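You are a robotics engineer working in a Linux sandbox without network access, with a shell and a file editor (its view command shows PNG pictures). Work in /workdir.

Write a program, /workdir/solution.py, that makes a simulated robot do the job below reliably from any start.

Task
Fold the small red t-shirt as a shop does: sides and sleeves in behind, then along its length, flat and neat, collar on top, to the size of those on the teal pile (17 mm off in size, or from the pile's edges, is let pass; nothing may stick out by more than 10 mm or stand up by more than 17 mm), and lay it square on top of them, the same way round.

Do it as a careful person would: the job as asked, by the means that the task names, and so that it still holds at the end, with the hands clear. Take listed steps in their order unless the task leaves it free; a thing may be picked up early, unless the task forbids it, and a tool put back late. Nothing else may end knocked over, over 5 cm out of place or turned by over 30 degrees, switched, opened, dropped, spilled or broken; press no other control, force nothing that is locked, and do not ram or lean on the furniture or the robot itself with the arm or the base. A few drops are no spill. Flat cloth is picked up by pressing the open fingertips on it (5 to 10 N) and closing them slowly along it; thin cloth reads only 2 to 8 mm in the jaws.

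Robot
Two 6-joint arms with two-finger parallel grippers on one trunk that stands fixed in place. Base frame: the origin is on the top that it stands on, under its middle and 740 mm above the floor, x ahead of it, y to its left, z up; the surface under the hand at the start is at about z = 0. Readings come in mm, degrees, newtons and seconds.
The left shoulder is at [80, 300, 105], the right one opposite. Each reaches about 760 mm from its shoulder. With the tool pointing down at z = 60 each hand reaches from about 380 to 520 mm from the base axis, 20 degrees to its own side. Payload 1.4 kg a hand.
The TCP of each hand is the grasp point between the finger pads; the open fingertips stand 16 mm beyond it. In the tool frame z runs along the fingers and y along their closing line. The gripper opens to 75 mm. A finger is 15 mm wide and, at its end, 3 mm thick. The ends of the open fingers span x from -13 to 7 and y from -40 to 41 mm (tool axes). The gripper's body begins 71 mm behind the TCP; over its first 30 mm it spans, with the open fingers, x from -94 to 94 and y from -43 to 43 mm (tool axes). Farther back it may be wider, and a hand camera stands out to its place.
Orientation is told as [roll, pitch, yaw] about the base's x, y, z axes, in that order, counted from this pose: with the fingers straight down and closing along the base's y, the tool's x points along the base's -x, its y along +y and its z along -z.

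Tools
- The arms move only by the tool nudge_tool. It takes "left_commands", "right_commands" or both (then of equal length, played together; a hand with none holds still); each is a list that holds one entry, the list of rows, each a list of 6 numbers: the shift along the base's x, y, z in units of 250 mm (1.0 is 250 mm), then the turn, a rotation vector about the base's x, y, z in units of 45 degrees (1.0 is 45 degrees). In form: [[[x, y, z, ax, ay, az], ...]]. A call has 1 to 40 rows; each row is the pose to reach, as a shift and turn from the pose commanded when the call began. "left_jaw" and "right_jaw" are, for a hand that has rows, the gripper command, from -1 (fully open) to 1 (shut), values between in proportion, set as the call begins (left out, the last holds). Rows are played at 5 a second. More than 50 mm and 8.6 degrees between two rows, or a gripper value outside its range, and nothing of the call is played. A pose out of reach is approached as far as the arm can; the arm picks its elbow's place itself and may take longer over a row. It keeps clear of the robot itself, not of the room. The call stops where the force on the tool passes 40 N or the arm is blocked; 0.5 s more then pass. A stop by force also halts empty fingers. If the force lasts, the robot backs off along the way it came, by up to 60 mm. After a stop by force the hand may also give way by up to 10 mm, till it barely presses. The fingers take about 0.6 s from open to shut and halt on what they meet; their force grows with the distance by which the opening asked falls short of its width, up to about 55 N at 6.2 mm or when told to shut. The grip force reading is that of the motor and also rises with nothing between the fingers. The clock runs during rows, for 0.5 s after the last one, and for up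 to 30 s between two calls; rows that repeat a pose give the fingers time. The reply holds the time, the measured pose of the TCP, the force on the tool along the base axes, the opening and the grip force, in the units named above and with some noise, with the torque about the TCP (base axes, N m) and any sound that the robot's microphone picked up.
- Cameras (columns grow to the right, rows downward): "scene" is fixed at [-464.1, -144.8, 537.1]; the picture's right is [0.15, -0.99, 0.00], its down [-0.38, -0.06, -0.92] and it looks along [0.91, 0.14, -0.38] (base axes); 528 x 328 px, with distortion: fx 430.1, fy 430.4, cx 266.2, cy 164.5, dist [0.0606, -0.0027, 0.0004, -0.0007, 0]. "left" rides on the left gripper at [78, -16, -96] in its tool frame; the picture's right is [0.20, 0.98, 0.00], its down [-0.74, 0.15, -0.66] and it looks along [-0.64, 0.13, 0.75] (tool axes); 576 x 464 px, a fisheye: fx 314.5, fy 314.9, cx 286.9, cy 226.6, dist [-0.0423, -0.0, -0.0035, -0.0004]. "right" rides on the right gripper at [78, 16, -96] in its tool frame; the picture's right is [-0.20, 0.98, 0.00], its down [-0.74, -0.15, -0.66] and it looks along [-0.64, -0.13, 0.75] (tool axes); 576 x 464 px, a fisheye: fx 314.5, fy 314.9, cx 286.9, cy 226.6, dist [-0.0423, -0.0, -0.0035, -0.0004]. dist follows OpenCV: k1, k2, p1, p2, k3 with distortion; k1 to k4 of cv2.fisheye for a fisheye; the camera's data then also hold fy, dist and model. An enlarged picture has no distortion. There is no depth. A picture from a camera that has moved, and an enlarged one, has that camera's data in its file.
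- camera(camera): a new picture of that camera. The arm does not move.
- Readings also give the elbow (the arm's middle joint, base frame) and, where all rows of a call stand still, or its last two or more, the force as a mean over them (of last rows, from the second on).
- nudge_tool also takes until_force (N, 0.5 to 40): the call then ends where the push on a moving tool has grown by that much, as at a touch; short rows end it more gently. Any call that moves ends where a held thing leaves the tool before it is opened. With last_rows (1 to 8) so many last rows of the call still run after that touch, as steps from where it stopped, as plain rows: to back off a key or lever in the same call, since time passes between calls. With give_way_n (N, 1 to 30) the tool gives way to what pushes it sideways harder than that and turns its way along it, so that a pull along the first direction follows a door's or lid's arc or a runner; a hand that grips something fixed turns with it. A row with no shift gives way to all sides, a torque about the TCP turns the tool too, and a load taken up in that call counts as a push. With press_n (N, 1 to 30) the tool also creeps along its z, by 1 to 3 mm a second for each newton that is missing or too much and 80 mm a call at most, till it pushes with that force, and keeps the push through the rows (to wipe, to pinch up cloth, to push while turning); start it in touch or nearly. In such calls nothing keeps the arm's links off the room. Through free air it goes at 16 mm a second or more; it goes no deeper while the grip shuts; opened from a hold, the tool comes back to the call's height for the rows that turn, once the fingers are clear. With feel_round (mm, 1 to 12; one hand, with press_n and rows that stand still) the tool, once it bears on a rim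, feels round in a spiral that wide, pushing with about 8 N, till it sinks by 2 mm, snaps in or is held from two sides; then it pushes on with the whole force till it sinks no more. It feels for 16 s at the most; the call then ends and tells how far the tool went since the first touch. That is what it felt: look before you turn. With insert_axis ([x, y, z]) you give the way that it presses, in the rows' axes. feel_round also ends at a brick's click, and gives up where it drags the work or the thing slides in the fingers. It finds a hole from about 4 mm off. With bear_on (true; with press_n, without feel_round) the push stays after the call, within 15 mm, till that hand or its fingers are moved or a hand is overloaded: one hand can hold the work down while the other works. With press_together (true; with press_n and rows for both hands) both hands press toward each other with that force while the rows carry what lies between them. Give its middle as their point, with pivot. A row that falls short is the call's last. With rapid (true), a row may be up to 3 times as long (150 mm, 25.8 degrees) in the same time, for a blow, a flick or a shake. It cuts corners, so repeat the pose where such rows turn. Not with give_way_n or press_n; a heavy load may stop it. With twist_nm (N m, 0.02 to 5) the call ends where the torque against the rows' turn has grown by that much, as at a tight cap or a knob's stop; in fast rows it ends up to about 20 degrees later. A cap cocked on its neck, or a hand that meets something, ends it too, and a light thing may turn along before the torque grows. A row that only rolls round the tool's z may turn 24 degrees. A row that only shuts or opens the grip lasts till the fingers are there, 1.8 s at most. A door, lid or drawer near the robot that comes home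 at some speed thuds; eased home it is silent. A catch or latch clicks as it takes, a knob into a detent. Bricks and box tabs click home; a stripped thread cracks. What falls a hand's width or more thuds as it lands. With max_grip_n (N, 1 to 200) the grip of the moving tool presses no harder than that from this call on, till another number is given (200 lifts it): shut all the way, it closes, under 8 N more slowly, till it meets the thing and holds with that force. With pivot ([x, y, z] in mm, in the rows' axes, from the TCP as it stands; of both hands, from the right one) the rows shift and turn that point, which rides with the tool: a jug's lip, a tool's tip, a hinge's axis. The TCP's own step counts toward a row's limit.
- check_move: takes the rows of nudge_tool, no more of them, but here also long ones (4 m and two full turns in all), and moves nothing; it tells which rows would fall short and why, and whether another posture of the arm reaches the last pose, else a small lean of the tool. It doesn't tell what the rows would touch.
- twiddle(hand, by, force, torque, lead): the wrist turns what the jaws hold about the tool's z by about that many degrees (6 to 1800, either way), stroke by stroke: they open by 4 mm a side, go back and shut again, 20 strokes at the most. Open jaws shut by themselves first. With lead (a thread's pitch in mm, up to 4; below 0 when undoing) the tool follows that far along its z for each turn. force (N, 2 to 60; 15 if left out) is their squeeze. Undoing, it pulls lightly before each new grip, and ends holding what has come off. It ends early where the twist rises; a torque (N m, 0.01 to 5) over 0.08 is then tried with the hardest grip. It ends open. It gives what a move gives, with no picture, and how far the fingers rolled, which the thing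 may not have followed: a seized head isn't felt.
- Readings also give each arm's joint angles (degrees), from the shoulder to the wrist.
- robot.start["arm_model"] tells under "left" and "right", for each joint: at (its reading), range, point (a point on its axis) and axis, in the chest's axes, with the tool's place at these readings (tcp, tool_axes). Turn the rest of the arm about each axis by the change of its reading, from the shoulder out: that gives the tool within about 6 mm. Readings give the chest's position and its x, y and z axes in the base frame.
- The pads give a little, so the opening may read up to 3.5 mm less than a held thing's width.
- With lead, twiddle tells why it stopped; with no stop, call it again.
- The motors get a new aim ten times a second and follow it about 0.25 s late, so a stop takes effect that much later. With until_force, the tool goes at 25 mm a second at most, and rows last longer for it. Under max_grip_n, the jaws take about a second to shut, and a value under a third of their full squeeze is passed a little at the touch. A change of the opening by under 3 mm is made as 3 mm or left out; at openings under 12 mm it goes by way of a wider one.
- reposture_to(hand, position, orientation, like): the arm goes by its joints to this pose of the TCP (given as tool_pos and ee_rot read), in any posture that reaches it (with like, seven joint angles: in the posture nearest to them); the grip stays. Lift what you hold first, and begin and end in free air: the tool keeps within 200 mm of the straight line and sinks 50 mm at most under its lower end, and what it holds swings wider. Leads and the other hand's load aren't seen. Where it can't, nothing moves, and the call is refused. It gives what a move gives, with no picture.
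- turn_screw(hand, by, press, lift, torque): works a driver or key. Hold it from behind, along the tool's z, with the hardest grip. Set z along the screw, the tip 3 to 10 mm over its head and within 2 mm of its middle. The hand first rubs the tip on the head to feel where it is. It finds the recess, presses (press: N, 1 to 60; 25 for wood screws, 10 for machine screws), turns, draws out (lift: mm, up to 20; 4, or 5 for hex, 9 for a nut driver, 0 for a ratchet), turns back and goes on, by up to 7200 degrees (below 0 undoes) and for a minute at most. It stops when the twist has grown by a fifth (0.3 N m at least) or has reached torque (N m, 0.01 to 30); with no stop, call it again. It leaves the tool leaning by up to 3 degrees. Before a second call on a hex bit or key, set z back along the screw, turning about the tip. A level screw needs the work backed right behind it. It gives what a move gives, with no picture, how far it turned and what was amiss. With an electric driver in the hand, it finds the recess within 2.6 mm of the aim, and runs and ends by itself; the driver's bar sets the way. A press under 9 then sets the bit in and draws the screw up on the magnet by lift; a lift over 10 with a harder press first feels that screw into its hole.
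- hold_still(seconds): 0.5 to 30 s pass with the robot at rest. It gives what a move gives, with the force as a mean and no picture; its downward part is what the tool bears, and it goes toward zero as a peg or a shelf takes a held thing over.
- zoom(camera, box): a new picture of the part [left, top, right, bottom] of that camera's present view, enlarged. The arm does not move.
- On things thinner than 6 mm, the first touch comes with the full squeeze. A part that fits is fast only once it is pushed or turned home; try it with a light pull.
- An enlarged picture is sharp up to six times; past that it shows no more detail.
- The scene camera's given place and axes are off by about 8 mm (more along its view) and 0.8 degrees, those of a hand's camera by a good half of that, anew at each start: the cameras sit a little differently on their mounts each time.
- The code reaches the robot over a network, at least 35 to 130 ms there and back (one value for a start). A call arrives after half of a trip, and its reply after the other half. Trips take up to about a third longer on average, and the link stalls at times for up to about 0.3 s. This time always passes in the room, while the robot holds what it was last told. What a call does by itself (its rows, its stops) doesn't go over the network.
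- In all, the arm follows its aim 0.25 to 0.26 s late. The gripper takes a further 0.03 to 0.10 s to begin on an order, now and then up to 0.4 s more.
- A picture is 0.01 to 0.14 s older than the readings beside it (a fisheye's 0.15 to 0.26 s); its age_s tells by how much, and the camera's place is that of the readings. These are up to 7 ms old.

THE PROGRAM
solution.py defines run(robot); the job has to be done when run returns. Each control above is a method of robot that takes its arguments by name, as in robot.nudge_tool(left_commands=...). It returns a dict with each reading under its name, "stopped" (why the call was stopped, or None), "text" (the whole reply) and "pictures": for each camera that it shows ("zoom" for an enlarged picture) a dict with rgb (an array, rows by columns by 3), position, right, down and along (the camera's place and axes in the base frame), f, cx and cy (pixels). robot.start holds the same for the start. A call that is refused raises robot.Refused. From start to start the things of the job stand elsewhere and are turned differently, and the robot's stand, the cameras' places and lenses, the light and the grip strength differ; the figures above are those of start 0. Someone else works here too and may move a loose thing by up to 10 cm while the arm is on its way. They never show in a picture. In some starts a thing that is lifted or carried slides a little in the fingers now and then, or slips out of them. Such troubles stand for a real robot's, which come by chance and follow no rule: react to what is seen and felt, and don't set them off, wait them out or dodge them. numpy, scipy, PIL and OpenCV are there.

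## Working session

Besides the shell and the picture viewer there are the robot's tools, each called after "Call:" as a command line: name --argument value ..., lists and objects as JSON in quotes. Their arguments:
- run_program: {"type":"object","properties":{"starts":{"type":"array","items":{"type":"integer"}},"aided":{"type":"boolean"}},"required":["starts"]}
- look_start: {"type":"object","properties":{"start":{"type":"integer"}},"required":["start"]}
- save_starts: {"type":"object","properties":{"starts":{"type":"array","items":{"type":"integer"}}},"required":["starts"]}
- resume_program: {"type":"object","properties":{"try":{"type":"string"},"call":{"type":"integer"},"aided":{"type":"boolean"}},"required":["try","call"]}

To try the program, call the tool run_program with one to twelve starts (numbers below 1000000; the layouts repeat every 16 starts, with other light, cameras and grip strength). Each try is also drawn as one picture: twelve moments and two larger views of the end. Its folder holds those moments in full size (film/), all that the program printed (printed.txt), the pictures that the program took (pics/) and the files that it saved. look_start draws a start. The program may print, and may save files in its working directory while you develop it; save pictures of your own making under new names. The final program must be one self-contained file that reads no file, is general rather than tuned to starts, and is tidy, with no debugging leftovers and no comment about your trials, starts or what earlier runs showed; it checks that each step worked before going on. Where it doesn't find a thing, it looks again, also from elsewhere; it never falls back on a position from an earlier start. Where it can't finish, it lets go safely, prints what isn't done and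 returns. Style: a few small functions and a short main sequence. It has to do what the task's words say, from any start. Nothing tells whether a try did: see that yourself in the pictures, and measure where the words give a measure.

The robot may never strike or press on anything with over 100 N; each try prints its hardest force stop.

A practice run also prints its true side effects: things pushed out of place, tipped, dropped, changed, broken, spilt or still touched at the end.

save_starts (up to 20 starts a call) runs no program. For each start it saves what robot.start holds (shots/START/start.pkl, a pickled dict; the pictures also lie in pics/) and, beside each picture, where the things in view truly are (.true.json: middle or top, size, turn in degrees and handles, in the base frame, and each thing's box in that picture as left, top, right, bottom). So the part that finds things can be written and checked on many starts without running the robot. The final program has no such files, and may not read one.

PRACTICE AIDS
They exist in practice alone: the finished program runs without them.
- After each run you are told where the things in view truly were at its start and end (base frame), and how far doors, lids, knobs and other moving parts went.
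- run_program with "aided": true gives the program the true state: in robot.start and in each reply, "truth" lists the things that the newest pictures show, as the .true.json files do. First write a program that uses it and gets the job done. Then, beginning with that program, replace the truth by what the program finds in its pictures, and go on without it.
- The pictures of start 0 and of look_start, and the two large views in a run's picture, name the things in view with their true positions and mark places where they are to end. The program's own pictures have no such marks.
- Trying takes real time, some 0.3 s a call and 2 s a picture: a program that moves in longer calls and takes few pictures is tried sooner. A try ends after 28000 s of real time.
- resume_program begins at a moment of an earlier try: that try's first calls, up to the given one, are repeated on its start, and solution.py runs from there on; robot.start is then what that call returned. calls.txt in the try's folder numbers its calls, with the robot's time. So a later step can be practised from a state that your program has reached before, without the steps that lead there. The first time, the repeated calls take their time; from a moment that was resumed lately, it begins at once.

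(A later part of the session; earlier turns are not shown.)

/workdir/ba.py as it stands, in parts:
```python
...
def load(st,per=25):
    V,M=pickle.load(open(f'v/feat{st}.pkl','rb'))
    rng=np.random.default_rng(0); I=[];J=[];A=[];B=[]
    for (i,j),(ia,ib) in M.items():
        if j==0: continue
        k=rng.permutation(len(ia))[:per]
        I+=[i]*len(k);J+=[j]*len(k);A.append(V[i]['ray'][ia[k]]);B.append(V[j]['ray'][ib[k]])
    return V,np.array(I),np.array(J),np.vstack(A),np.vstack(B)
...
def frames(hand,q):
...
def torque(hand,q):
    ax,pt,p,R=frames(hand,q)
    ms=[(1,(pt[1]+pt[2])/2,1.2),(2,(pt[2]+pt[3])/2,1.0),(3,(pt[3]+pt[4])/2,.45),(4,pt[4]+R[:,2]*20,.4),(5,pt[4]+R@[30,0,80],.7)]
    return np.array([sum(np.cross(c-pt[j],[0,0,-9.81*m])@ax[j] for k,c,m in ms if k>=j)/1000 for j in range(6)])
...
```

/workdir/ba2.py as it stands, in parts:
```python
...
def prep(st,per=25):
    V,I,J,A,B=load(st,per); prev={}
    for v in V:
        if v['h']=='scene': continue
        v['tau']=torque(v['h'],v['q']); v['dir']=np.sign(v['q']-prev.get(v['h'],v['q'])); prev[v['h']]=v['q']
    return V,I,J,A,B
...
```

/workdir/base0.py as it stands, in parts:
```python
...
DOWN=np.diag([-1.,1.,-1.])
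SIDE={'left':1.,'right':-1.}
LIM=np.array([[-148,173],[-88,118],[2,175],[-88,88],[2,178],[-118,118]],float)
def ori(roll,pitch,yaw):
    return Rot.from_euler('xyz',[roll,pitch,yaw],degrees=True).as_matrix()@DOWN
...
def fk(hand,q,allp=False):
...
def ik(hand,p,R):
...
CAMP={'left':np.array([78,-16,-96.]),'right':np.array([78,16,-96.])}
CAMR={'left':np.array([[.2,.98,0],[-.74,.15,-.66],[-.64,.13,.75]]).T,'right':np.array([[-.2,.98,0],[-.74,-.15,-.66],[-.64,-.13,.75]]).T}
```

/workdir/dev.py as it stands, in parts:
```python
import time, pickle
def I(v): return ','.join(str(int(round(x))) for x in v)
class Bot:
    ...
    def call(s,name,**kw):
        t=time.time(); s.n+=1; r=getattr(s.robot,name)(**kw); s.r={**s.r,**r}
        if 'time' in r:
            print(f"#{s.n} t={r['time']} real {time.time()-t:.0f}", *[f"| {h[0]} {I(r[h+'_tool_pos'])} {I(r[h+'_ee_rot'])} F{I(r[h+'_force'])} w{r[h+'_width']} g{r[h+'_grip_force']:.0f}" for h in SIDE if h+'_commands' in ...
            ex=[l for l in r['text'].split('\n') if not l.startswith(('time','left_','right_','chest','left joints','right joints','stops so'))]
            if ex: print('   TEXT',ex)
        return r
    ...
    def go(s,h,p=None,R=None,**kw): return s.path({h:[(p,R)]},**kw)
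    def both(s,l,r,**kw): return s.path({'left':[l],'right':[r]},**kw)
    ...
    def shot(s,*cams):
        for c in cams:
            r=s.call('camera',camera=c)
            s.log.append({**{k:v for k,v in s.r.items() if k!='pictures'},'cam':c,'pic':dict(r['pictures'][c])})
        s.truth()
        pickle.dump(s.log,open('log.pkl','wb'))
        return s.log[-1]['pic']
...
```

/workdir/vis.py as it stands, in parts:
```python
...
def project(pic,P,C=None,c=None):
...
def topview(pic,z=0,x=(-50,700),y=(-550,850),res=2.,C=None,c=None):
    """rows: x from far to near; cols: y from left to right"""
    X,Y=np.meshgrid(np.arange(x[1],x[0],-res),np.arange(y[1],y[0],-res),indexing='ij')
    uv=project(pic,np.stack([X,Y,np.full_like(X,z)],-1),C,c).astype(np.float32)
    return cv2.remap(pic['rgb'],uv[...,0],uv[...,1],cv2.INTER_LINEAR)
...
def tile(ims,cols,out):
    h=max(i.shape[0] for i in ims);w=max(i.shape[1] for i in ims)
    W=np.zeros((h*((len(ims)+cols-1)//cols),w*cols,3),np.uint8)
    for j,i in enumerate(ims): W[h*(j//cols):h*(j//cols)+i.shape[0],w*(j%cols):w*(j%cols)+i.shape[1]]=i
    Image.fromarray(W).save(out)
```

```bash
cd /workdir && cat > ba3.py <<'EOF'
import numpy as np, pickle, sys
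from base0 import *
from ba import load, frames, torque
from ba2 import prep
np.set_printoptions(precision=2,suppress=True,linewidth=170)
N=48
def campose(v,y):
    F=np.c_[np.eye(6),np.zeros((6,6)),np.diag(v['tau']),np.diag(v['dir']),np.diag(np.tanh(v['tau']/.05)),np.zeros((6,N-30))]
    ax,pt,p,R=frames(v['h'],v['q']+F@y); p0,R0=fk(v['h'],v['q']); D=R@R0.T
    c=p+D@(v['c']-p0)+R@y[6:9]; C=D@v['C']@Rot.from_rotvec(y[9:12],degrees=True).as_matrix()
    G=np.radians(np.vstack([ax.T,np.cross(ax,c-pt).T]))@F
    G[3:,6:9]=R; G[:3,9:12]=np.radians(C)
    u=lambda a:a/np.linalg.norm(a)
    G[3:,30:33]=np.eye(3)
    for k,a in ((33,np.array([1.,0,0])),(34,np.array([0,1.,0]))): G[:3,k]=np.radians(a); G[3:,k]=np.radians(np.cross(a,c-pt[0]))
    G[3:,35]=ax[1]; G[3:,36]=u(pt[1]-pt[0]); G[3:,37]=u(pt[2]-pt[1]); G[3:,38]=u(pt[3]-pt[2]); G[3:,39]=u(pt[4]-pt[3]); G[3:,40]=ax[4]; G[3:,41]=np.cross(ax[4],ax[5])
    for k,(a,b) in enumerate(((0,1),(3,4),(4,5))):
        a_=np.cross(ax[a],ax[b]); G[:3,42+k]=np.radians(a_); G[3:,42+k]=np.radians(np.cross(a_,c-pt[b]))
    d=G[:,30:]@y[30:]
    return c+d[3:],Rot.from_rotvec(d[:3]).as_matrix()@C,G
def fit(V,I,J,A,B,sig,x0=None,sched=(20,10,5,3,2,1,1,1,1,.7,.7),noise=.7):
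    x0=np.zeros(2*N) if x0 is None else x0; x=x0.copy(); sig=np.tile(sig,2) if len(sig)==N else sig
    for fs in sched:
        c=np.zeros((len(V),3));C=np.zeros((len(V),3,3));G=np.zeros((len(V),6,2*N))
        for i,v in enumerate(V):
            if v['h']=='scene': continue
            k=N*(v['h']=='right'); c[i],C[i],G[i,:,k:k+N]=campose(v,x[k:k+N])
        ra=np.einsum('nij,nj->ni',C[I],A); rb=np.einsum('nij,nj->ni',C[J],B); t=c[I]-c[J]; d=np.linalg.norm(t,axis=1,keepdims=True); t/=d
        n=np.cross(ra,rb); e=(n*t).sum(1); ta=np.cross(t,ra); tb=np.cross(rb,t); NN=(ta**2).sum(1)+(tb**2).sum(1)+1e-4; w=314/np.sqrt(NN)
        gt=(n-e[:,None]*t)/d
        Jm=(np.einsum('nk,nkp->np',np.c_[np.cross(ra,tb),gt],G[I])+np.einsum('nk,nkp->np',np.c_[np.cross(rb,ta),-gt],G[J]))*w[:,None]
        e=e*w; W=1/(1+(e/fs)**2)/max(noise,fs)**2
        H=Jm.T@(Jm*W[:,None])+np.diag(sig**-2.)
        x=x-np.linalg.solve(H,Jm.T@(W*e)+(x-x0)/sig**2)
    return x,np.median(np.abs(e)),np.sqrt(np.diag(np.linalg.inv(H)))
if __name__=='__main__':
    X=[]
    for st in (0,2,4,6,8,10,11,13,15):
        D=prep(st,40); x,m,sd=fit(*D,np.r_[[3]*6,[4]*3,[.5]*3,[.3]*6,[.3]*6,[.1]*6,[5]*3,.5,.5,[3]*7,[.3]*6]); X.append(x); print(st,m.round(3),x[30:45],x[N+30:N+45])
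    X=np.array(X); np.save('v/X3.npy',X)
    for k in (0,N): print(np.c_[X[:,k:k+N].mean(0).reshape(-1,6),X[:,k:k+N].std(0).reshape(-1,6),sd[k:k+N].reshape(-1,6)])
EOF
time python3 ba3.py
```

```text
0 0.352 [ 0.47  3.48  2.45 -0.03 -0.21  0.2   1.94  0.45 -1.98  2.59  3.09  0.13 -0.03 -0.01  0.  ] [-0.47 -3.48 -2.45 -0.23  0.17  3.47 -0.94 -0.06  0.31 -0.06  2.45  0.8   0.07 -0.13 -0.01]
2 0.317 [ 0.73  1.56  2.26 -0.24 -0.28 -0.27  0.2  -1.61 -0.98 -0.26  1.24 -0.01 -0.04  0.01  0.07] [-0.73 -1.56 -2.26 -0.02  0.32 -0.38  0.79 -0.68  2.28 -3.07  3.06 -0.77  0.14  0.04  0.01]
4 0.364 [ 0.81 -0.65  2.52 -0.29 -0.17 -0.95 -0.   -1.04 -1.71  0.83  1.14 -0.41 -0.09  0.03  0.04] [-0.81  0.65 -2.52  0.11  0.1  -0.17 -0.72 -1.69  1.97  0.21  3.42 -2.5   0.14 -0.04  0.05]
6 0.333 [ 1.59  5.56  0.36  0.01 -0.53  2.06 -0.33 -2.42 -2.77 -0.48  1.47  1.88 -0.1   0.06  0.05] [-1.59 -5.56 -0.36 -0.03  0.42  2.57 -3.14 -0.09  2.01 -0.68  3.1   0.46  0.08 -0.09  0.01]
8 0.396 [ 1.66  1.96  6.49 -0.46 -0.44  1.27  0.43 -1.79 -4.4  -2.07  0.04  1.87 -0.04  0.07  0.02] [-1.66 -1.96 -6.49 -0.32  0.16  3.06 -8.35  0.95  4.45  1.55  2.95  2.41  0.1  -0.21  0.14]
10 0.319 [-0.4   0.82  2.34 -0.19 -0.06  1.47  0.17 -2.63  0.43 -0.45  2.07  1.08 -0.07  0.06  0.08] [ 0.4  -0.82 -2.34 -0.05  0.02 -0.86 -4.53 -1.99  3.2  -0.89  2.88 -2.02  0.14 -0.04  0.04]
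11 0.339 [-0.89 -1.53  3.91 -0.2  -0.54  0.1   1.16 -0.6  -1.28 -0.21  0.98  0.8  -0.06  0.02  0.03] [ 0.89  1.53 -3.91 -0.24  0.43  0.68 -7.89  0.45  2.53  3.03  0.8  -0.83  0.11 -0.13 -0.  ]
13 0.39 [ 1.33  0.48  5.07 -0.53 -0.13 -0.2   0.44 -1.15 -1.92 -0.41  0.3   0.13 -0.07  0.06  0.08] [-1.33 -0.48 -5.07 -0.01 -0.09  1.54 -1.98  0.78  2.24 -2.85  4.66  0.07  0.12  0.02  0.09]
15 0.321 [ 0.9   2.58  2.58 -0.19  0.11  1.34  1.19 -1.52  0.28 -0.86  1.44  2.26 -0.03  0.11  0.05] [-0.9  -2.58 -2.58 -0.08 -0.18 -0.22 -5.07 -0.83  1.23 -0.28  1.   -1.63  0.12 -0.06  0.03]
[[-0.58  0.36 -0.2   1.28 -0.1   0.12  1.13  0.32  0.41  1.7   1.46  1.59  0.64  0.16  0.19  0.15  0.02  0.47]
 [ 0.12 -0.56 -0.31  0.06 -0.02 -0.07  3.99  3.09  3.25  0.24  0.17  0.14  0.7   1.03  0.53  0.01  0.31  0.36]
 [ 0.    0.04  0.05  0.2   0.5   0.03  0.    0.01  0.02  0.03  0.05  0.13  0.3   0.    0.01  0.01  0.05  0.14]
 [-0.14  0.    0.01 -0.01 -0.04 -0.03  0.01  0.01  0.01  0.01  0.01  0.01  0.    0.    0.01  0.01  0.01  0.01]
 [ 0.    0.   -0.    0.07  0.06  0.02  0.    0.    0.    0.04  0.01  0.03  0.1   0.1   0.1   0.01  0.01  0.02]
 [ 0.69  1.58  3.11 -0.23 -0.25  0.56  0.81  2.03  1.69  0.17  0.21  0.95  4.88  3.89  3.93  0.31  0.35  0.51]
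 [ 0.58 -1.37 -1.59 -0.15  1.31  0.86  0.67  0.88  1.4   1.2   0.85  0.91  0.62  1.45  1.39  0.61  0.52  0.55]
 [-0.06  0.05  0.05  0.    0.    0.    0.02  0.03  0.03  0.    0.    0.    0.01  0.02  0.02  0.3   0.3   0.3 ]]
[[ 0.66  0.61 -0.85 -1.41  0.09 -0.1   0.95  0.37  0.68  2.68  1.51  2.65  0.64  0.15  0.29  0.19  0.01  0.47]
 [ 1.13 -1.06 -4.4   0.06  0.07  0.07  2.36  1.63  3.12  0.3   0.21  0.28  0.7   1.03  0.63  0.01  0.31  0.35]
 [ 0.    0.04 -0.01  0.16  0.46 -0.18  0.    0.01  0.02  0.06  0.12  0.26  0.3   0.    0.01  0.02  0.04  0.16]
 [-0.13 -0.02 -0.01 -0.01 -0.01 -0.02  0.01  0.01  0.01  0.01  0.02  0.01  0.    0.    0.01  0.    0.    0.01]
 [ 0.    0.38 -0.    0.1   0.04  0.05  0.    0.14  0.    0.04  0.02  0.04  0.1   0.01  0.1   0.01  0.01  0.02]
 [-0.69 -1.58 -3.11 -0.1   0.15  1.08  0.81  2.03  1.69  0.13  0.2   1.54  4.88  3.89  3.93  0.31  0.35  0.65]
 [-3.54 -0.35  2.25 -0.34  2.7  -0.45  3.01  0.98  1.09  1.81  1.12  1.46  1.11  1.49  1.52  0.86  0.73  0.55]
 [ 0.11 -0.07  0.04  0.    0.    0.    0.02  0.07  0.05  0.    0.    0.    0.01  0.02  0.02  0.3   0.3   0.3 ]]
real	0m16.447s
user	0m25.549s
sys	0m3.132s
```

```bash
cd /workdir && grep -h "^#" runs/009_start13/printed.txt runs/010_start13/printed.txt | cut -c1-150 | head -60; python3 - <<'EOF'
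import pickle,numpy as np
for s in range(16):
    import json,glob
    t=json.load(open(glob.glob(f'shots/{s}/pics/*left*.true.json')[0]))['things']
    for f in glob.glob(f'shots/{s}/pics/*.true.json'):
        for x in json.load(open(f))['things']:
            if not any(x['name']==y['name'] and x['centre']==y['centre'] for y in t): t.append(x)
    sh=[x for x in t if 'red' in x['name']][0]; b=[x for x in t if 'basket' in x['name']][0]; p=[x for x in t if 'teal' in x['name'] and x['centre'][2]>25][0]
    c=np.array(b['centre'][:2])
    print(s,'basket',b['centre'][:2],b['yaw'],'pile',p['centre'][:2],p['yaw'],'neck',(np.array(sh['neck'][:2])-c),'corn',*(np.array(sh['own_corners'])[:,:2]-c),sh['top_z'])
EOF
```

```text
#2 t=41.1 real 2 | l 344,228,118 0,-10,-14 F1,-1,2 w75.0 g0 | r 338,-42,121 0,-9,42 F-5,-5,-3 w75.0 g0
#3 t=42.3 real 1 | l 362,185,76 0,0,-20 F1,1,0 w50.0 g0 | r 368,-8,80 0,-2,36 F-6,-5,-2 w50.0 g0
#4 t=43.5 real 4 | l 364,183,31 0,0,-20 F-4,2,0 w50.0 g0 | r 366,-12,27 0,1,35 F-6,-5,-1 w50.0 g0
#5 t=45.5 real 12 | l 365,182,18 0,0,-20 F2,-1,6 w49.9 g0 | r 365,-12,21 0,0,35 F2,2,5 w49.9 g0
#8 t=47.9 real 14 | l 365,178,17 -1,0,-20 F2,0,8 w3.4 g52 | r 367,-8,21 1,-1,35 F1,2,9 w4.8 g52
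#11 t=51.3 real 28 | l 396,197,389 -6,-75,-13 F-1,-3,0 w3.4 g52 | r 394,-5,367 3,-71,39 F4,6,3 w4.7 g52
#13 t=55.2 real 57 | l 232,197,36 1,-9,-31 F-3,-3,0 w3.4 g52 | r 234,-13,54 -1,-14,59 F0,3,-1 w4.7 g52
#14 t=56.8 real 17 | l 225,215,34 5,-6,-32 F0,0,1 w75.0 g0 | r 225,-39,48 -2,-8,59 F0,2,0 w75.0 g0
#15 t=58.5 real 12 | l 227,306,148 1,-9,0 F1,-1,-4 w75.0 g0 | r 200,-84,167 -1,-19,58 F2,2,2 w75.0 g0
#19 t=60.6 real 2 | l 250,131,154 -1,-6,-10 F-3,4,-3 w75.0 g0 | r 252,-251,173 0,-20,15 F2,0,3 w75.0 g0
#22 t=62.2 real 2 | l 370,129,130 1,-5,-10 F-6,2,-4 w75.0 g0
0 basket [285.0, -160.0] 98.0 pile [255.0, 566.0] 121.0 neck [ -6. -24.] corn [10. 42.] [  8. -18.] [ 34. -78.] [-53.  53.] 129.0
1 basket [279.0, -267.0] 99.0 pile [290.0, 379.0] 61.0 neck [ -5. -24.] corn [10. 42.] [  9. -17.] [ 35. -77.] [-53.  53.] 129.0
2 basket [307.0, -122.0] 96.0 pile [254.0, 532.0] 107.0 neck [ -6. -24.] corn [12. 41.] [  8. -18.] [ 32. -79.] [-51.  55.] 129.0
3 basket [306.0, -211.0] 70.0 pile [376.0, 454.0] 78.0 neck [-16. -18.] corn [29. 32.] [ -1. -20.] [ -7. -84.] [-21.  73.] 129.0
4 basket [307.0, -179.0] 121.0 pile [213.0, 532.0] 66.0 neck [  4. -24.] corn [-7. 43.] [ 14. -13.] [ 61. -59.] [-70.  29.] 129.0
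5 basket [373.0, -122.0] 116.0 pile [317.0, 529.0] 87.0 neck [  2. -25.] corn [-3. 43.] [ 14. -15.] [ 55. -64.] [-67.  35.] 129.0
6 basket [339.0, -111.0] 67.0 pile [366.0, 617.0] 105.0 neck [-17. -18.] corn [30. 30.] [ -2. -20.] [-11. -84.] [-18.  73.] 129.0
7 basket [341.0, -106.0] 116.0 pile [229.0, 484.0] 73.0 neck [  3. -24.] corn [-3. 43.] [ 14. -14.] [ 57. -63.] [-67.  34.] 129.0
8 basket [317.0, -182.0] 125.0 pile [214.0, 612.0] 108.0 neck [  6. -24.] corn [-9. 42.] [ 16. -12.] [ 65. -54.] [-71.  24.] 129.0
9 basket [391.0, -168.0] 83.0 pile [293.0, 492.0] 64.0 neck [-11. -21.] corn [21. 38.] [  4. -19.] [ 13. -83.] [-37.  66.] 129.0
10 basket [354.0, -134.0] 88.0 pile [366.0, 503.0] 85.0 neck [-10. -22.] corn [18. 39.] [  5. -19.] [ 19. -82.] [-43.  62.] 129.0
11 basket [387.0, -124.0] 59.0 pile [282.0, 559.0] 96.0 neck [-19. -16.] corn [34. 25.] [ -4. -20.] [-22. -82.] [-8. 75.] 129.0
12 basket [350.0, -107.0] 97.0 pile [245.0, 495.0] 63.0 neck [ -6. -24.] corn [12. 41.] [  9. -19.] [ 32. -79.] [-51.  54.] 129.0
13 basket [346.0, -239.0] 63.0 pile [342.0, 481.0] 84.0 neck [-18. -17.] corn [32. 28.] [ -3. -20.] [-17. -83.] [-13.  74.] 129.0
14 basket [311.0, -126.0] 98.0 pile [344.0, 495.0] 65.0 neck [ -6. -24.] corn [11. 41.] [  9. -18.] [ 33. -78.] [-53.  53.] 129.0
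15 basket [393.0, -193.0] 118.0 pile [363.0, 583.0] 78.0 neck [  2. -25.] corn [-4. 42.] [ 14. -15.] [ 57. -62.] [-68.  32.] 129.0
```

```bash
cd /workdir && python3 - <<'EOF'
import pickle,numpy as np,cv2
from vis import *
ims=[]
for st in (0,6,13):
    L=pickle.load(open(f'runs/011_start{st}/log.pkl','rb'))
    for h in ('left','right'):
        a=np.array([e['pic']['rgb'] for e in L if e['cam']==h and e[h+'_width']>70])
        ims.append(np.percentile(a,70,axis=0).astype(np.uint8))
    ims.append([e['pic']['rgb'] for e in L if e['cam']=='left'][-1])
tile([cv2.resize(i,None,fx=.75,fy=.75) for i in ims],3,'v/a.png')
EOF
```

```text
(no output)
```

View /workdir/v/a.png

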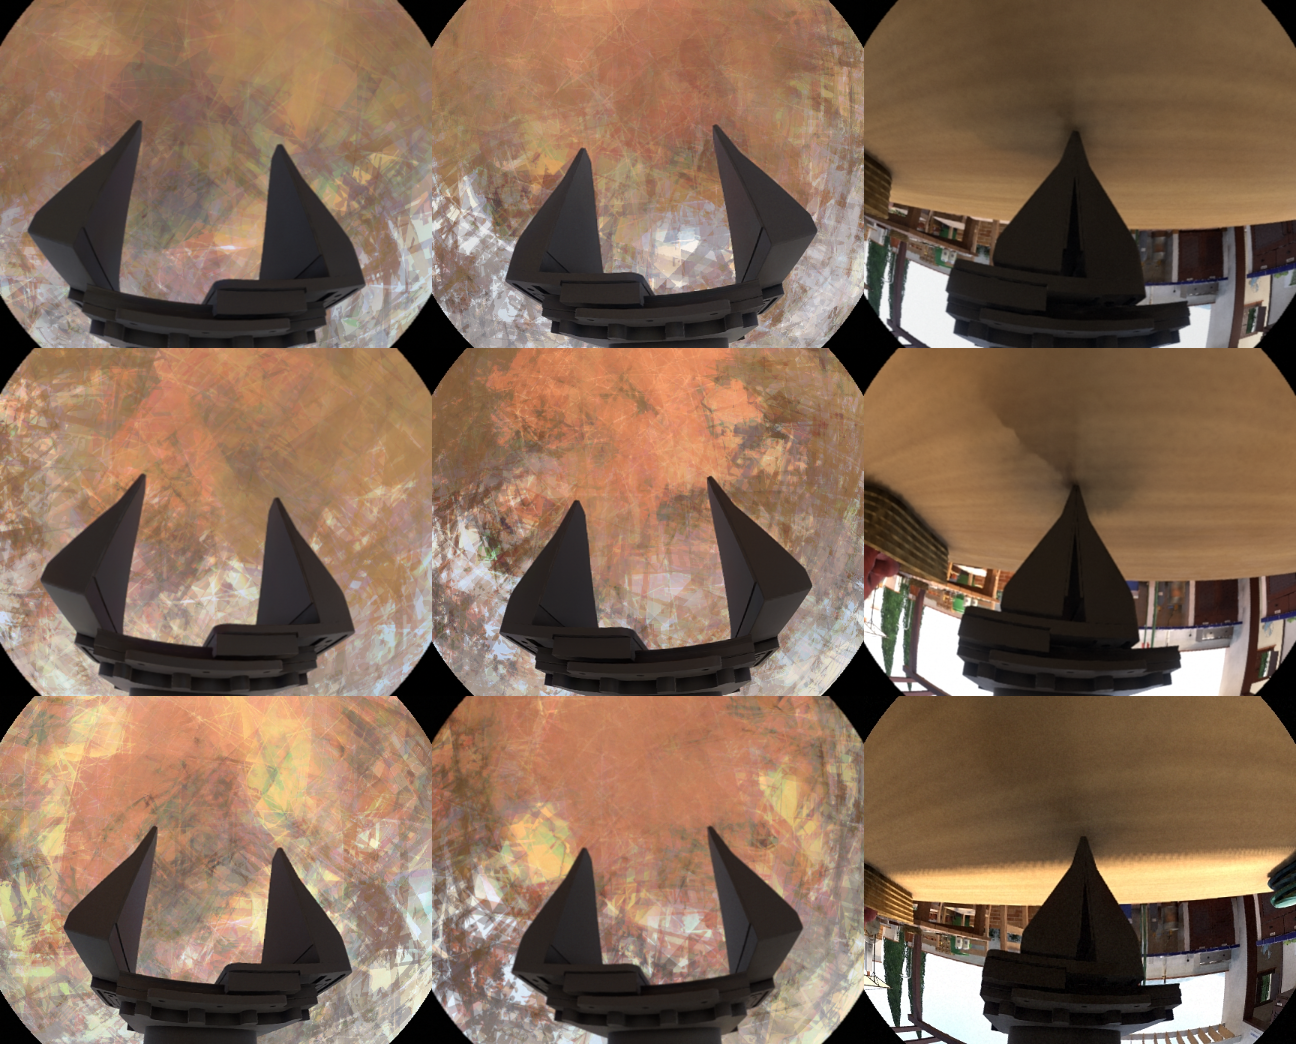

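```bash
cd /workdir && cat > ov.py <<'EOF'
import numpy as np, cv2
from base0 import *
from ba import frames
np.set_printoptions(precision=2,suppress=True,linewidth=170)
FREE=np.ones((464,576),np.uint8)
# left camera, generous
for poly in ([(190,145),(20,300),(70,400),(110,464),(460,464),(505,380),(490,310),(375,178),(350,200),(335,355),(270,355),(255,385),(175,380),(200,250),(215,160)],): cv2.fillPoly(FREE,[np.array(poly)],0)
Y,X=np.mgrid[:464,:576]; FREE[np.hypot(X-287,Y-227)>305]=0
def seen(h,p,R,P):
    c=p+R@CAMP[h]; C=R@CAMR[h]; Xc=(P-c)@C; r=np.hypot(Xc[:,0],Xc[:,1]); t=np.arctan2(r,Xc[:,2]); s=314*t*(1-.042*t*t)/r
    u=287+s*Xc[:,0]; v=227+s*Xc[:,1]
    if h=='right': u=574-u
    ok=(u>8)&(u<568)&(v>8)&(v<456); ok[ok]=FREE[v[ok].astype(int),u[ok].astype(int)]>0
    d=P-c; L=np.linalg.norm(d,axis=1); return ok,-d[:,2]/L,L
if __name__=='__main__':
    rng=np.random.default_rng(0)
    for name,(x0,x1,y0,y1) in {'work':(90,580,-220,300),'pile':(120,480,300,700)}.items():
        P=np.array([(x,y,0) for x in np.linspace(x0,x1,18) for y in np.linspace(y0,y1,18)])
        def score(q):
            p,R=fk('left',q); c=p+R@CAMP['left']
            if p[2]<130 or c[2]<150 or min(p[1],c[1])<100: return -1
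            ok,cs,L=seen('left',p,R,P); return (ok*cs**2*np.minimum(1,500/L)).mean()
        lo,hi=LIM[:,0]+7,LIM[:,1]-7; res=[]
        for k in range(25):
            Q=rng.uniform(lo,hi,(300,6)); Q[:,0]=rng.uniform(-80,60,300); q=max(Q,key=score); s=score(q)
            for it in range(900):
                q2=np.clip(q+rng.normal(0,12*(1-it/950),6)*(rng.random(6)<.6),lo,hi); s2=score(q2)
                if s2>s: q,s=q2,s2
            res.append((s,q))
        for s,q in sorted(res,key=lambda r:-r[0])[:14]:
            p,R=fk('left',q); ok,cs,L=seen('left',p,R,P); print(name,round(s,3),q.round(0),'tcp',p.round(0),'z',R[:,2],'cam',(p+R@CAMP['left']).round(0),'cover',ok.mean().round(2))
EOF
time python3 ov.py
```

```text
work 0.673 [10.  3. 67. 81. 59. 94.] tcp [373. 120. 343.] z [ 0.33 -0.58 -0.75] cam [329. 111. 459.] cover 0.87
work 0.673 [10. -1. 69. 81. 59. 92.] tcp [356. 122. 348.] z [ 0.33 -0.59 -0.74] cam [308. 114. 463.] cover 0.87
work 0.668 [ 9.  5. 71. 81. 53. 86.] tcp [366. 113. 317.] z [ 0.21 -0.64 -0.74] cam [327. 113. 436.] cover 0.87
work 0.668 [10. -3. 77. 78. 57. 93.] tcp [350. 122. 330.] z [ 0.31 -0.6  -0.74] cam [308. 116. 448.] cover 0.87
work 0.667 [ 6.  2. 73. 78. 54. 90.] tcp [379. 134. 324.] z [ 0.3  -0.62 -0.73] cam [337. 131. 442.] cover 0.88
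work 0.667 [ 6.  2. 73. 81. 54. 91.] tcp [370. 136. 323.] z [ 0.27 -0.61 -0.74] cam [336. 133. 442.] cover 0.88
work 0.666 [13. -4. 82. 74. 58. 94.] tcp [346. 107. 313.] z [ 0.28 -0.61 -0.74] cam [303. 103. 430.] cover 0.87
work 0.666 [11. -6. 76. 76. 61. 95.] tcp [345. 122. 348.] z [ 0.39 -0.57 -0.72] cam [293. 112. 461.] cover 0.86
work 0.662 [ 4. -2. 77. 80. 52. 87.] tcp [354. 143. 325.] z [ 0.28 -0.64 -0.72] cam [315. 143. 443.] cover 0.88
work 0.66 [ 6.  4. 73. 79. 51. 83.] tcp [372. 128. 323.] z [ 0.25 -0.66 -0.7 ] cam [326. 133. 439.] cover 0.87
work 0.659 [ 9. -9. 84. 74. 57. 94.] tcp [336. 126. 326.] z [ 0.34 -0.61 -0.72] cam [290. 122. 442.] cover 0.87
work 0.657 [12. -8. 89. 69. 56. 93.] tcp [336. 107. 303.] z [ 0.29 -0.63 -0.72] cam [290. 106. 420.] cover 0.87
work 0.656 [ 1.  1. 79. 77. 48. 82.] tcp [371. 149. 311.] z [ 0.27 -0.68 -0.69] cam [328. 155. 428.] cover 0.89
work 0.655 [11. -9. 88. 70. 56. 93.] tcp [337. 116. 312.] z [ 0.31 -0.63 -0.71] cam [290. 115. 428.] cover 0.87
pile 0.814 [-70. -15.  79.  81.  75.  99.] tcp [235. 535. 340.] z [ 0.43  0.43 -0.8 ] cam [266. 481. 449.] cover 0.93
pile 0.814 [-66. -13.  78.  81.  78. 101.] tcp [250. 534. 338.] z [ 0.42  0.42 -0.81] cam [281. 479. 445.] cover 0.92
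pile 0.814 [-71. -14.  81.  81.  74. 101.] tcp [235. 538. 328.] z [ 0.43  0.39 -0.82] cam [266. 491. 440.] cover 0.93
pile 0.814 [-71. -12.  81.  81.  73. 100.] tcp [239. 544. 323.] z [ 0.43  0.37 -0.82] cam [269. 498. 435.] cover 0.93
pile 0.813 [-73. -12.  80.  81.  71.  95.] tcp [235. 542. 327.] z [ 0.46  0.37 -0.81] cam [262. 491. 438.] cover 0.93
pile 0.813 [-74. -13.  80.  81.  70.  94.] tcp [230. 543. 331.] z [ 0.46  0.38 -0.8 ] cam [256. 491. 442.] cover 0.93
pile 0.812 [-75. -16.  84.  81.  68.  94.] tcp [229. 532. 326.] z [ 0.49  0.37 -0.79] cam [252. 482. 438.] cover 0.94
pile 0.81 [-68. -22.  87.  81.  76. 102.] tcp [229. 501. 328.] z [ 0.43  0.42 -0.8 ] cam [259. 451. 438.] cover 0.94
pile 0.809 [-57. -18.  80.  81.  86. 110.] tcp [257. 510. 339.] z [ 0.37  0.46 -0.81] cam [295. 456. 445.] cover 0.92
pile 0.809 [-61. -15.  78.  81.  84. 106.] tcp [255. 525. 340.] z [ 0.38  0.45 -0.81] cam [292. 469. 445.] cover 0.92
pile 0.809 [-66. -21.  84.  80.  80. 107.] tcp [233. 513. 340.] z [ 0.4   0.47 -0.79] cam [267. 461. 448.] cover 0.93
pile 0.806 [-75. -20.  86.  80.  68.  94.] tcp [224. 513. 335.] z [ 0.5   0.4  -0.77] cam [245. 458. 445.] cover 0.94
pile 0.806 [-62. -23.  83.  81.  85. 111.] tcp [232. 502. 350.] z [ 0.38  0.51 -0.77] cam [268. 448. 456.] cover 0.93
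pile 0.805 [-80. -13.  84.  81.  63.  91.] tcp [219. 544. 320.] z [ 0.52  0.34 -0.79] cam [237. 498. 434.] cover 0.94
real	0m21.224s
user	0m21.118s
sys	0m0.211s
```

```bash
cd /workdir && cat > sub.py <<'EOF'
import numpy as np, sys
from base0 import *
from ba import frames, torque
from ba2 import prep, campose
np.set_printoptions(precision=1,suppress=True,linewidth=170)
X0=np.r_[np.zeros(12),0,.04,.02,.2,.5,0,-.135,0,0,0,0,0,0,.37,0,.08,.05,0]
def tcp(h,y,p,R):
    q=ik(h,p,R); tau=torque(h,q); ax,pt,P,RR=frames(h,q+y[:6]+y[12:18]*tau+y[24:30]*np.tanh(tau/.05))
    return P-p,np.radians(np.cross(ax,P-pt)).T
def fit(V,I,J,A,B,sig,sched=(20,10,5,3,2,1,1,1,1),noise=2.,zs=1.5):
    x0=np.tile(X0,2); x=x0.copy(); sig=np.tile(sig,2)
    for fs in sched:
        c=np.zeros((len(V),3));C=np.zeros((len(V),3,3));G=np.zeros((len(V),6,60))
        for i in np.unique(np.r_[I,J]):
            v=V[i]; k=30*(v['h']=='right'); c[i],C[i],G[i,:,k:k+30]=campose(v,x[k:k+30])
        ra=np.einsum('nij,nj->ni',C[I],A); rb=np.einsum('nij,nj->ni',C[J],B); t=c[I]-c[J]; d=np.linalg.norm(t,axis=1,keepdims=True); t/=d
        n=np.cross(ra,rb); e=(n*t).sum(1); ta=np.cross(t,ra); tb=np.cross(rb,t); N=(ta**2).sum(1)+(tb**2).sum(1)+1e-4; w=314/np.sqrt(N)
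        gt=(n-e[:,None]*t)/d
        Jm=(np.einsum('nk,nkp->np',np.c_[np.cross(ra,tb),gt],G[I])+np.einsum('nk,nkp->np',np.c_[np.cross(rb,ta),-gt],G[J]))*w[:,None]
        e=e*w; W=1/(1+(e/fs)**2)/max(noise,fs)**2
        H=Jm.T@(Jm*W[:,None])+np.diag(sig**-2.); g=Jm.T@(W*e)+(x-x0)/sig**2
        for k,h in ((0,'left'),(30,'right')):
            for p in ((250,180),(420,150)):
                d,Jt=tcp(h,x[k:k+30],np.array([p[0],p[1]*SIDE[h],16]),DOWN); j=np.zeros(60); j[k:k+6]=Jt[2]
                H+=np.outer(j,j)/zs**2; g+=j*d[2]/zs**2
        x=x-np.linalg.solve(H,g)
    return x,np.median(np.abs(e))
QO=np.array([6,2,73,81,54,91.])
def chain(x,P):
    out=[]
    for k,h in ((0,'left'),(30,'right')):
        p,R=fk(h,QO); v=dict(h=h,q=QO,tau=torque(h,QO),dir=np.zeros(6),c=p+R@CAMP[h],C=R@CAMR[h]); c,C,_=campose(v,x[k:k+30])
        out.append((c,C,np.array([tcp(h,x[k:k+30],np.array([a,b,16.]),aim(h,(a,b),15))[0] for a,b in P])))
    return out
def aim(h,p,t): return ori(0,-t,np.degrees(np.arctan2(p[1]-300*SIDE[h],p[0]-60)))
P=np.array([(250,100),(250,-100),(450,0),(150,0.)])
if __name__=='__main__':
  sig=np.r_[1.2,.6,.8,2.5,1.7,2.2,[3.5]*3,[.3]*3,[1e-3]*18]
  rng=np.random.default_rng(0)
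  for st in (0,2,4,6,8,10,11,13,15):
    V,I,J,A,B=prep(st,40); xf,m=fit(V,I,J,A,B,sig); ref=chain(xf,P)
    print(st,m.round(2),xf[:9],xf[30:39],'tcp',ref[0][2][0],ref[1][2][1])
    out=[]
    for n in (5,8,12):
        E=[];Z=[]
        for rep in range(5):
            keep=np.r_[rng.permutation([i for i,v in enumerate(V) if v['h']=='left'])[:n],rng.permutation([i for i,v in enumerate(V) if v['h']=='right'])[:n]]
            k=np.isin(I,keep)&np.isin(J,keep); x,_=fit(V,I[k],J[k],A[k],B[k],sig); est=chain(x,P)
            for a in (0,1):
                r=(np.c_[P,0*P[:,0]]-ref[a][0])@ref[a][1]@est[a][1].T; Pe=est[a][0]-r*est[a][0][2]/r[:,2:]
                for b in (0,1): E.append(np.linalg.norm((Pe-est[b][2]+ref[b][2])[:,:2]-P,axis=1))
        out.append((np.mean(E),np.max(E)))
    print('    ',np.array(out).ravel())
EOF
time python3 sub.py
```

```text
0 0.41 [-1.8 -0.1 -0.3  2.9 -0.5  2.6 -8.4  4.1  3.7] [ 0.7  0.1 -0.5 -1.1 -2.6  0.9 -1.2 -2.5 -0.3] tcp [-5.1 12.4 -1.9] [-5.1 11.9 -0.7]
     [ 8.1 20.8  8.2 18.6  5.1 12.1]
2 0.4 [-1.1 -0.2 -0.5 -0.5 -0.3 -0.6  3.7 -3.5 -4.3] [ 1.6 -0.2 -0.2 -2.7  1.7  2.8 -0.7 -2.5  1.3] tcp [6.1 1.2 0.1] [ 3.7 11.3 -0.1]
     [ 8.5 19.3  5.9 12.2  5.4 10.3]
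4 0.44 [-0.9 -0.1 -0.4  1.9 -0.1 -0.6  5.2 -4.5  2.3] [ 1.3 -0.2 -0.2  0.1  1.6 -1.1  1.9  1.3  1.6] tcp [-1.8  8.  -1.1] [-1.   0.  -1.2]
     [ 7.2 17.6  6.2 16.3  4.4  9.1]
6 0.44 [-3.   0.1 -0.8  2.1 -2.7 -0.3 -1.4  4.4 -2.1] [ 1.9 -0.2 -0.3 -3.  -1.2 -2.  -1.7  1.2  0.7] tcp [ 0.4  9.2 -0.6] [ 0.2 16.8  0.5]
     [11.  26.9  5.9 11.   5.  10.8]
8 0.47 [-2.2 -0.2 -0.8  0.7  0.4 -1.2 -0.7 -0.1  4.8] [ 2.1 -0.2 -0.7 -5.2 -1.4  3.7 -0.1 -1.  -1.8] tcp [9.5 8.6 1.2] [ 3.3 29.6  3.5]
     [10.7 29.1  7.3 19.2  6.1 13.5]
10 0.36 [-0.6 -0.1 -0.3  3.3 -0.7  2.5  2.6  1.8 -1. ] [ 0.2 -0.3  0.1  1.7 -0.7 -3.6  5.4 -1.1 -1.4] tcp [-10.7   9.3  -2. ] [-6.4 -6.9 -2.6]
     [2.8 5.7 3.6 7.2 3.8 7.4]
11 0.44 [ 1.1 -0.5 -0.8  0.6  0.9 -0.6 -1.  -2.2 -0.8] [-0.4  0.1  0.1  2.9  0.8 -3.9 -1.1 -1.8  0.4] tcp [-1.  -2.4  2.4] [ -5.3 -15.8  -4.3]
     [ 6.1 12.4  5.  11.5  4.2  9.7]
13 0.47 [-0.8 -0.3 -0.5 -0.7  3.  -1.9  4.7 -2.5 -5.4] [ 2.5 -0.4 -0.6 -4.8  1.6  3.8  3.9  0.9 -4.1] tcp [12.9  6.5  1. ] [ 7.3 23.9  3.9]
     [ 8.7 26.1  4.4 10.3  4.3 11. ]
15 0.37 [-1.3  0.1  0.2  3.8 -1.4  1.8  1.7 -4.3 -4.2] [ 1.5 -0.2 -0.3  1.2  1.5 -0.7  1.4 -0.7 -3.8] tcp [-13.2  14.8  -4.7] [-5.1 -1.8 -1.1]
     [ 7.1 19.2  4.3  7.7  4.5  7.1]
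real	0m44.457s
user	1m19.748s
sys	0m2.502s
```

```bash
cd /workdir && cat > chk.py <<'EOF'
import numpy as np, pickle, cv2
from sub import *
from vis import *
sig=np.r_[1.2,.6,.8,2.5,1.7,2.2,[3.5]*3,[.3]*3,[1e-3]*18]
ims=[]
for st in (0,6,8,13):
    V,I,J,A,B=prep(st,40); x,m=fit(V,I,J,A,B,sig)
    L=[e for e in pickle.load(open(f'runs/011_start{st}/log.pkl','rb')) if e['cam']=='scene' or e[e['cam']+'_width']>70]
    T=[t for e in L for t in e['truth']]
    for name,h,z in (('teal','left',42),('basket','left',55),('basket','right',55)):
        t=max([t for t in T if name in t['name']],key=lambda t:t['centre'][2]); c0=np.array(t['centre'][:2]); a=np.radians(t['yaw']); Rz=np.array([[np.cos(a),-np.sin(a)],[np.sin(a),np.cos(a)]])
        cor=c0+(np.array([[1,1],[1,-1],[-1,-1],[-1,1]])*np.array(t['size'][:2])/2)@Rz.T
        best=[]
        for v,e in zip(V,L):
            if v['h']!=h: continue
            c,C,_=campose(v,x[30*(h=='right'):][:30]); uv=project(e['pic'],np.c_[cor,[z]*4],C,c); d=np.r_[c0,z]-c
            ok=((uv[:,0]>10)&(uv[:,0]<566)&(uv[:,1]>5)&(uv[:,1]<380)).sum(); best.append((ok-d[2]/np.linalg.norm(d),e,c,C))
        _,e,c,C=max(best,key=lambda b:b[0]); X=(int(c0[0])-170,int(c0[0])+170); Y=(int(c0[1])-170,int(c0[1])+170)
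        im=topview(e['pic'],z,X,Y,1.,C,c).copy(); cv2.polylines(im,[np.c_[Y[1]-cor[:,1],X[1]-cor[:,0]].round().astype(np.int32)],True,(255,0,255),1); cv2.putText(im,f'{st} {h} {c.round()}',(0,12),0,.4,(255,255,255)); ims.append(im)
tile([ims[3*i+j] for j in range(3) for i in range(4)],4,'v/a.png')
EOF
time python3 chk.py
```

```text
real	0m6.251s
user	0m8.308s
sys	0m1.082s
```

View /workdir/v/a.png

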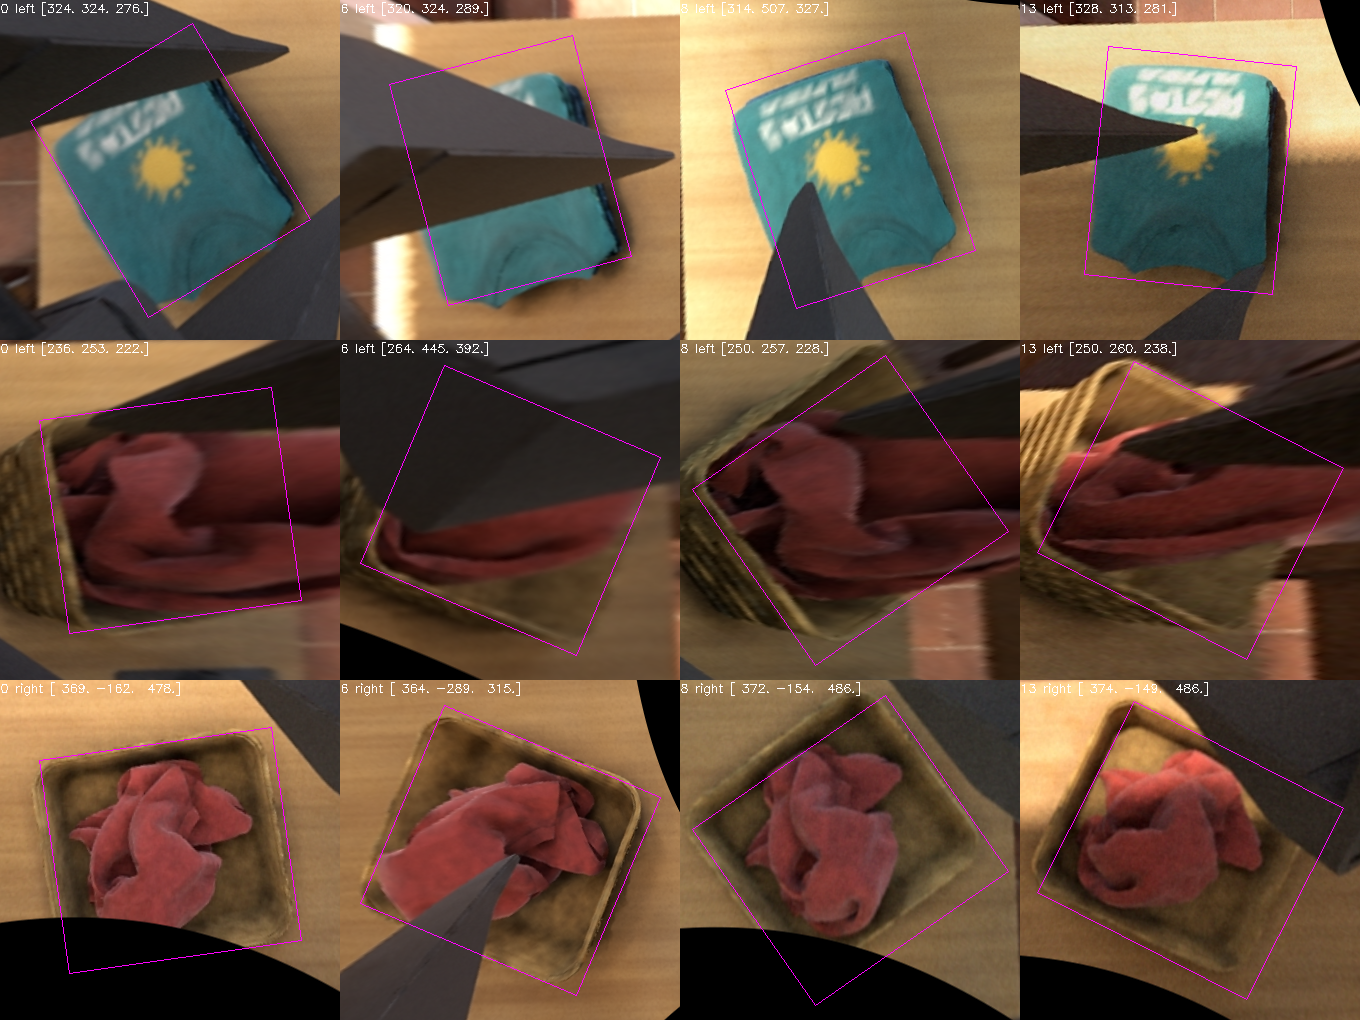

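```bash
cd /workdir
python3 - <<'EOF'
from base0 import *
np.set_printoptions(precision=2,suppress=True,linewidth=170)
Q=[[6,2,73,81,54,91],[-20,-12,75,81,60,90],[-65,-15,79,81,75,99],[-40,30,85,45,130,-40],[-10,20,65,60,115,-90],[10,35,100,20,75,10],[15,-25,70,70,95,0],[-15,-20,110,35,55,60],[0,30,75,75,60,100],[5,5,85,70,80,30]]
for q in Q:
    p,R=fk('left',q); print(q,p.round(),R[:,2],(p+R@CAMP['left']).round(),R@CAMR['left'][:,2])
EOF
```

```text
[6, 2, 73, 81, 54, 91] [370. 133. 324.] [ 0.27 -0.62 -0.74] [335. 131. 443.] [ 0.28  0.05 -0.95]
[-20, -12, 75, 81, 60, 90] [356. 279. 369.] [ 0.65 -0.3  -0.7 ] [308. 240. 478.] [ 0.38  0.33 -0.86]
[-65, -15, 79, 81, 75, 99] [255. 517. 342.] [ 0.47  0.39 -0.79] [280. 460. 450.] [-0.22  0.46 -0.85]
[-40, 30, 85, 45, 130, -40] [307. 675. 101.] [-0.21  0.66 -0.72] [252. 586. 169.] [ 0.46  0.7  -0.53]
[-10, 20, 65, 60, 115, -90] [501. 490. 265.] [ 0.44  0.51 -0.74] [415. 505. 354.] [ 0.69 -0.15 -0.7 ]
[10, 35, 100, 20, 75, 10] [491. 173. -39.] [ 0.36 -0.33 -0.88] [382. 188.  21.] [ 0.88 -0.12 -0.46]
[15, -25, 70, 70, 95, 0] [294. 252. 419.] [ 0.89 -0.15 -0.42] [173. 260. 388.] [ 0.96 -0.05  0.27]
[-15, -20, 110, 35, 55, 60] [398. 260. 287.] [ 0.8  -0.38 -0.47] [290. 223. 336.] [ 0.86  0.31 -0.39]
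[0, 30, 75, 75, 60, 100] [472. 179. 132.] [-0.   -0.5  -0.87] [501. 163. 252.] [-0.24  0.15 -0.95]
[5, 5, 85, 70, 80, 30] [387. 221. 195.] [ 0.32 -0.2  -0.93] [292. 193. 272.] [ 0.76  0.23 -0.6 ]
```

```bash
cd /workdir && python3 - <<'EOF'
import re
s=open('dev.py').read()
s=s.replace("import time, pickle","import time, pickle, os, builtins\n_f=open('log.txt','w')\ndef print(*a): builtins.print(*a,file=_f,flush=True)")
open('dev.py','w').write(s)
EOF
cat base0.py dev.py - > solution.py <<'EOF'
Q=[[5,0,80,70,80,30],[6,2,73,81,54,91],[-20,-12,75,81,60,90],[-65,-15,79,81,75,99],[-35,10,80,55,125,-60],[-10,20,65,60,115,-90],[10,28,65,40,75,0],[15,-25,90,70,95,0],[-15,-20,110,35,55,60],[0,20,70,75,60,100]]
def run(robot):
    b=Bot(robot); b.shot('left','right')
    for q in Q:
        b.both(fk('left',q),fk('right',q),joint=True,hold=2); b.shot('left','right')
    b.both(aim('left',(330,300,150),10),aim('right',(250,-400,220),40),joint=True)
    for h,pts in (('left',(((250,170,0),0),((440,170,0),10))),('right',(((200,110,0),0),((400,130,0),25)))):
      if h=='right':
        b.go('left',*aim('left',(300,450,220),40),joint=True)
        b.go('right',*aim('right',(300,90,220),40),joint=True)
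      for p,t in pts:
        b.go(h,*aim(h,np.array(p)+[0,0,100],t),joint=True,**{h+'_jaw':1})
        b.go(h,*aim(h,np.array(p)+[0,0,40],t))
        b.call('nudge_tool',**{h+'_commands':[[[0]*6]*12]},press_n=4); b.shot(h)
        b.go(h,*aim(h,np.array(p)+[0,0,100],t))
EOF
python3 - <<'EOF'
from base0 import *
np.set_printoptions(precision=2,suppress=True,linewidth=170)
exec([l for l in open('solution.py') if l.startswith('Q=')][0])
for q in Q:
    p,R=fk('left',q); print(q,p.round(),R[:,2],(p+R@CAMP['left']).round(),R@CAMR['left'][:,2])
EOF
```

```text
[5, 0, 80, 70, 80, 30] [389. 220. 249.] [ 0.48 -0.22 -0.85] [283. 194. 309.] [ 0.85  0.22 -0.46]
[6, 2, 73, 81, 54, 91] [370. 133. 324.] [ 0.27 -0.62 -0.74] [335. 131. 443.] [ 0.28  0.05 -0.95]
[-20, -12, 75, 81, 60, 90] [356. 279. 369.] [ 0.65 -0.3  -0.7 ] [308. 240. 478.] [ 0.38  0.33 -0.86]
[-65, -15, 79, 81, 75, 99] [255. 517. 342.] [ 0.47  0.39 -0.79] [280. 460. 450.] [-0.22  0.46 -0.85]
[-35, 10, 80, 55, 125, -60] [316. 634. 258.] [ 0.06  0.74 -0.67] [231. 567. 320.] [ 0.69  0.52 -0.49]
[-10, 20, 65, 60, 115, -90] [501. 490. 265.] [ 0.44  0.51 -0.74] [415. 505. 354.] [ 0.69 -0.15 -0.7 ]
[10, 28, 65, 40, 75, 0] [578. 165. 193.] [ 0.65 -0.38 -0.66] [457. 196. 202.] [ 0.96 -0.24 -0.05]
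[15, -25, 90, 70, 95, 0] [299. 251. 302.] [ 0.7 -0.1 -0.7] [175. 259. 313.] [ 0.99 -0.06 -0.07]
[-15, -20, 110, 35, 55, 60] [398. 260. 287.] [ 0.8  -0.38 -0.47] [290. 223. 336.] [ 0.86  0.31 -0.39]
[0, 20, 70, 75, 60, 100] [473. 179. 225.] [ 0.22 -0.5  -0.84] [471. 163. 349.] [ 0.02  0.15 -0.98]
```

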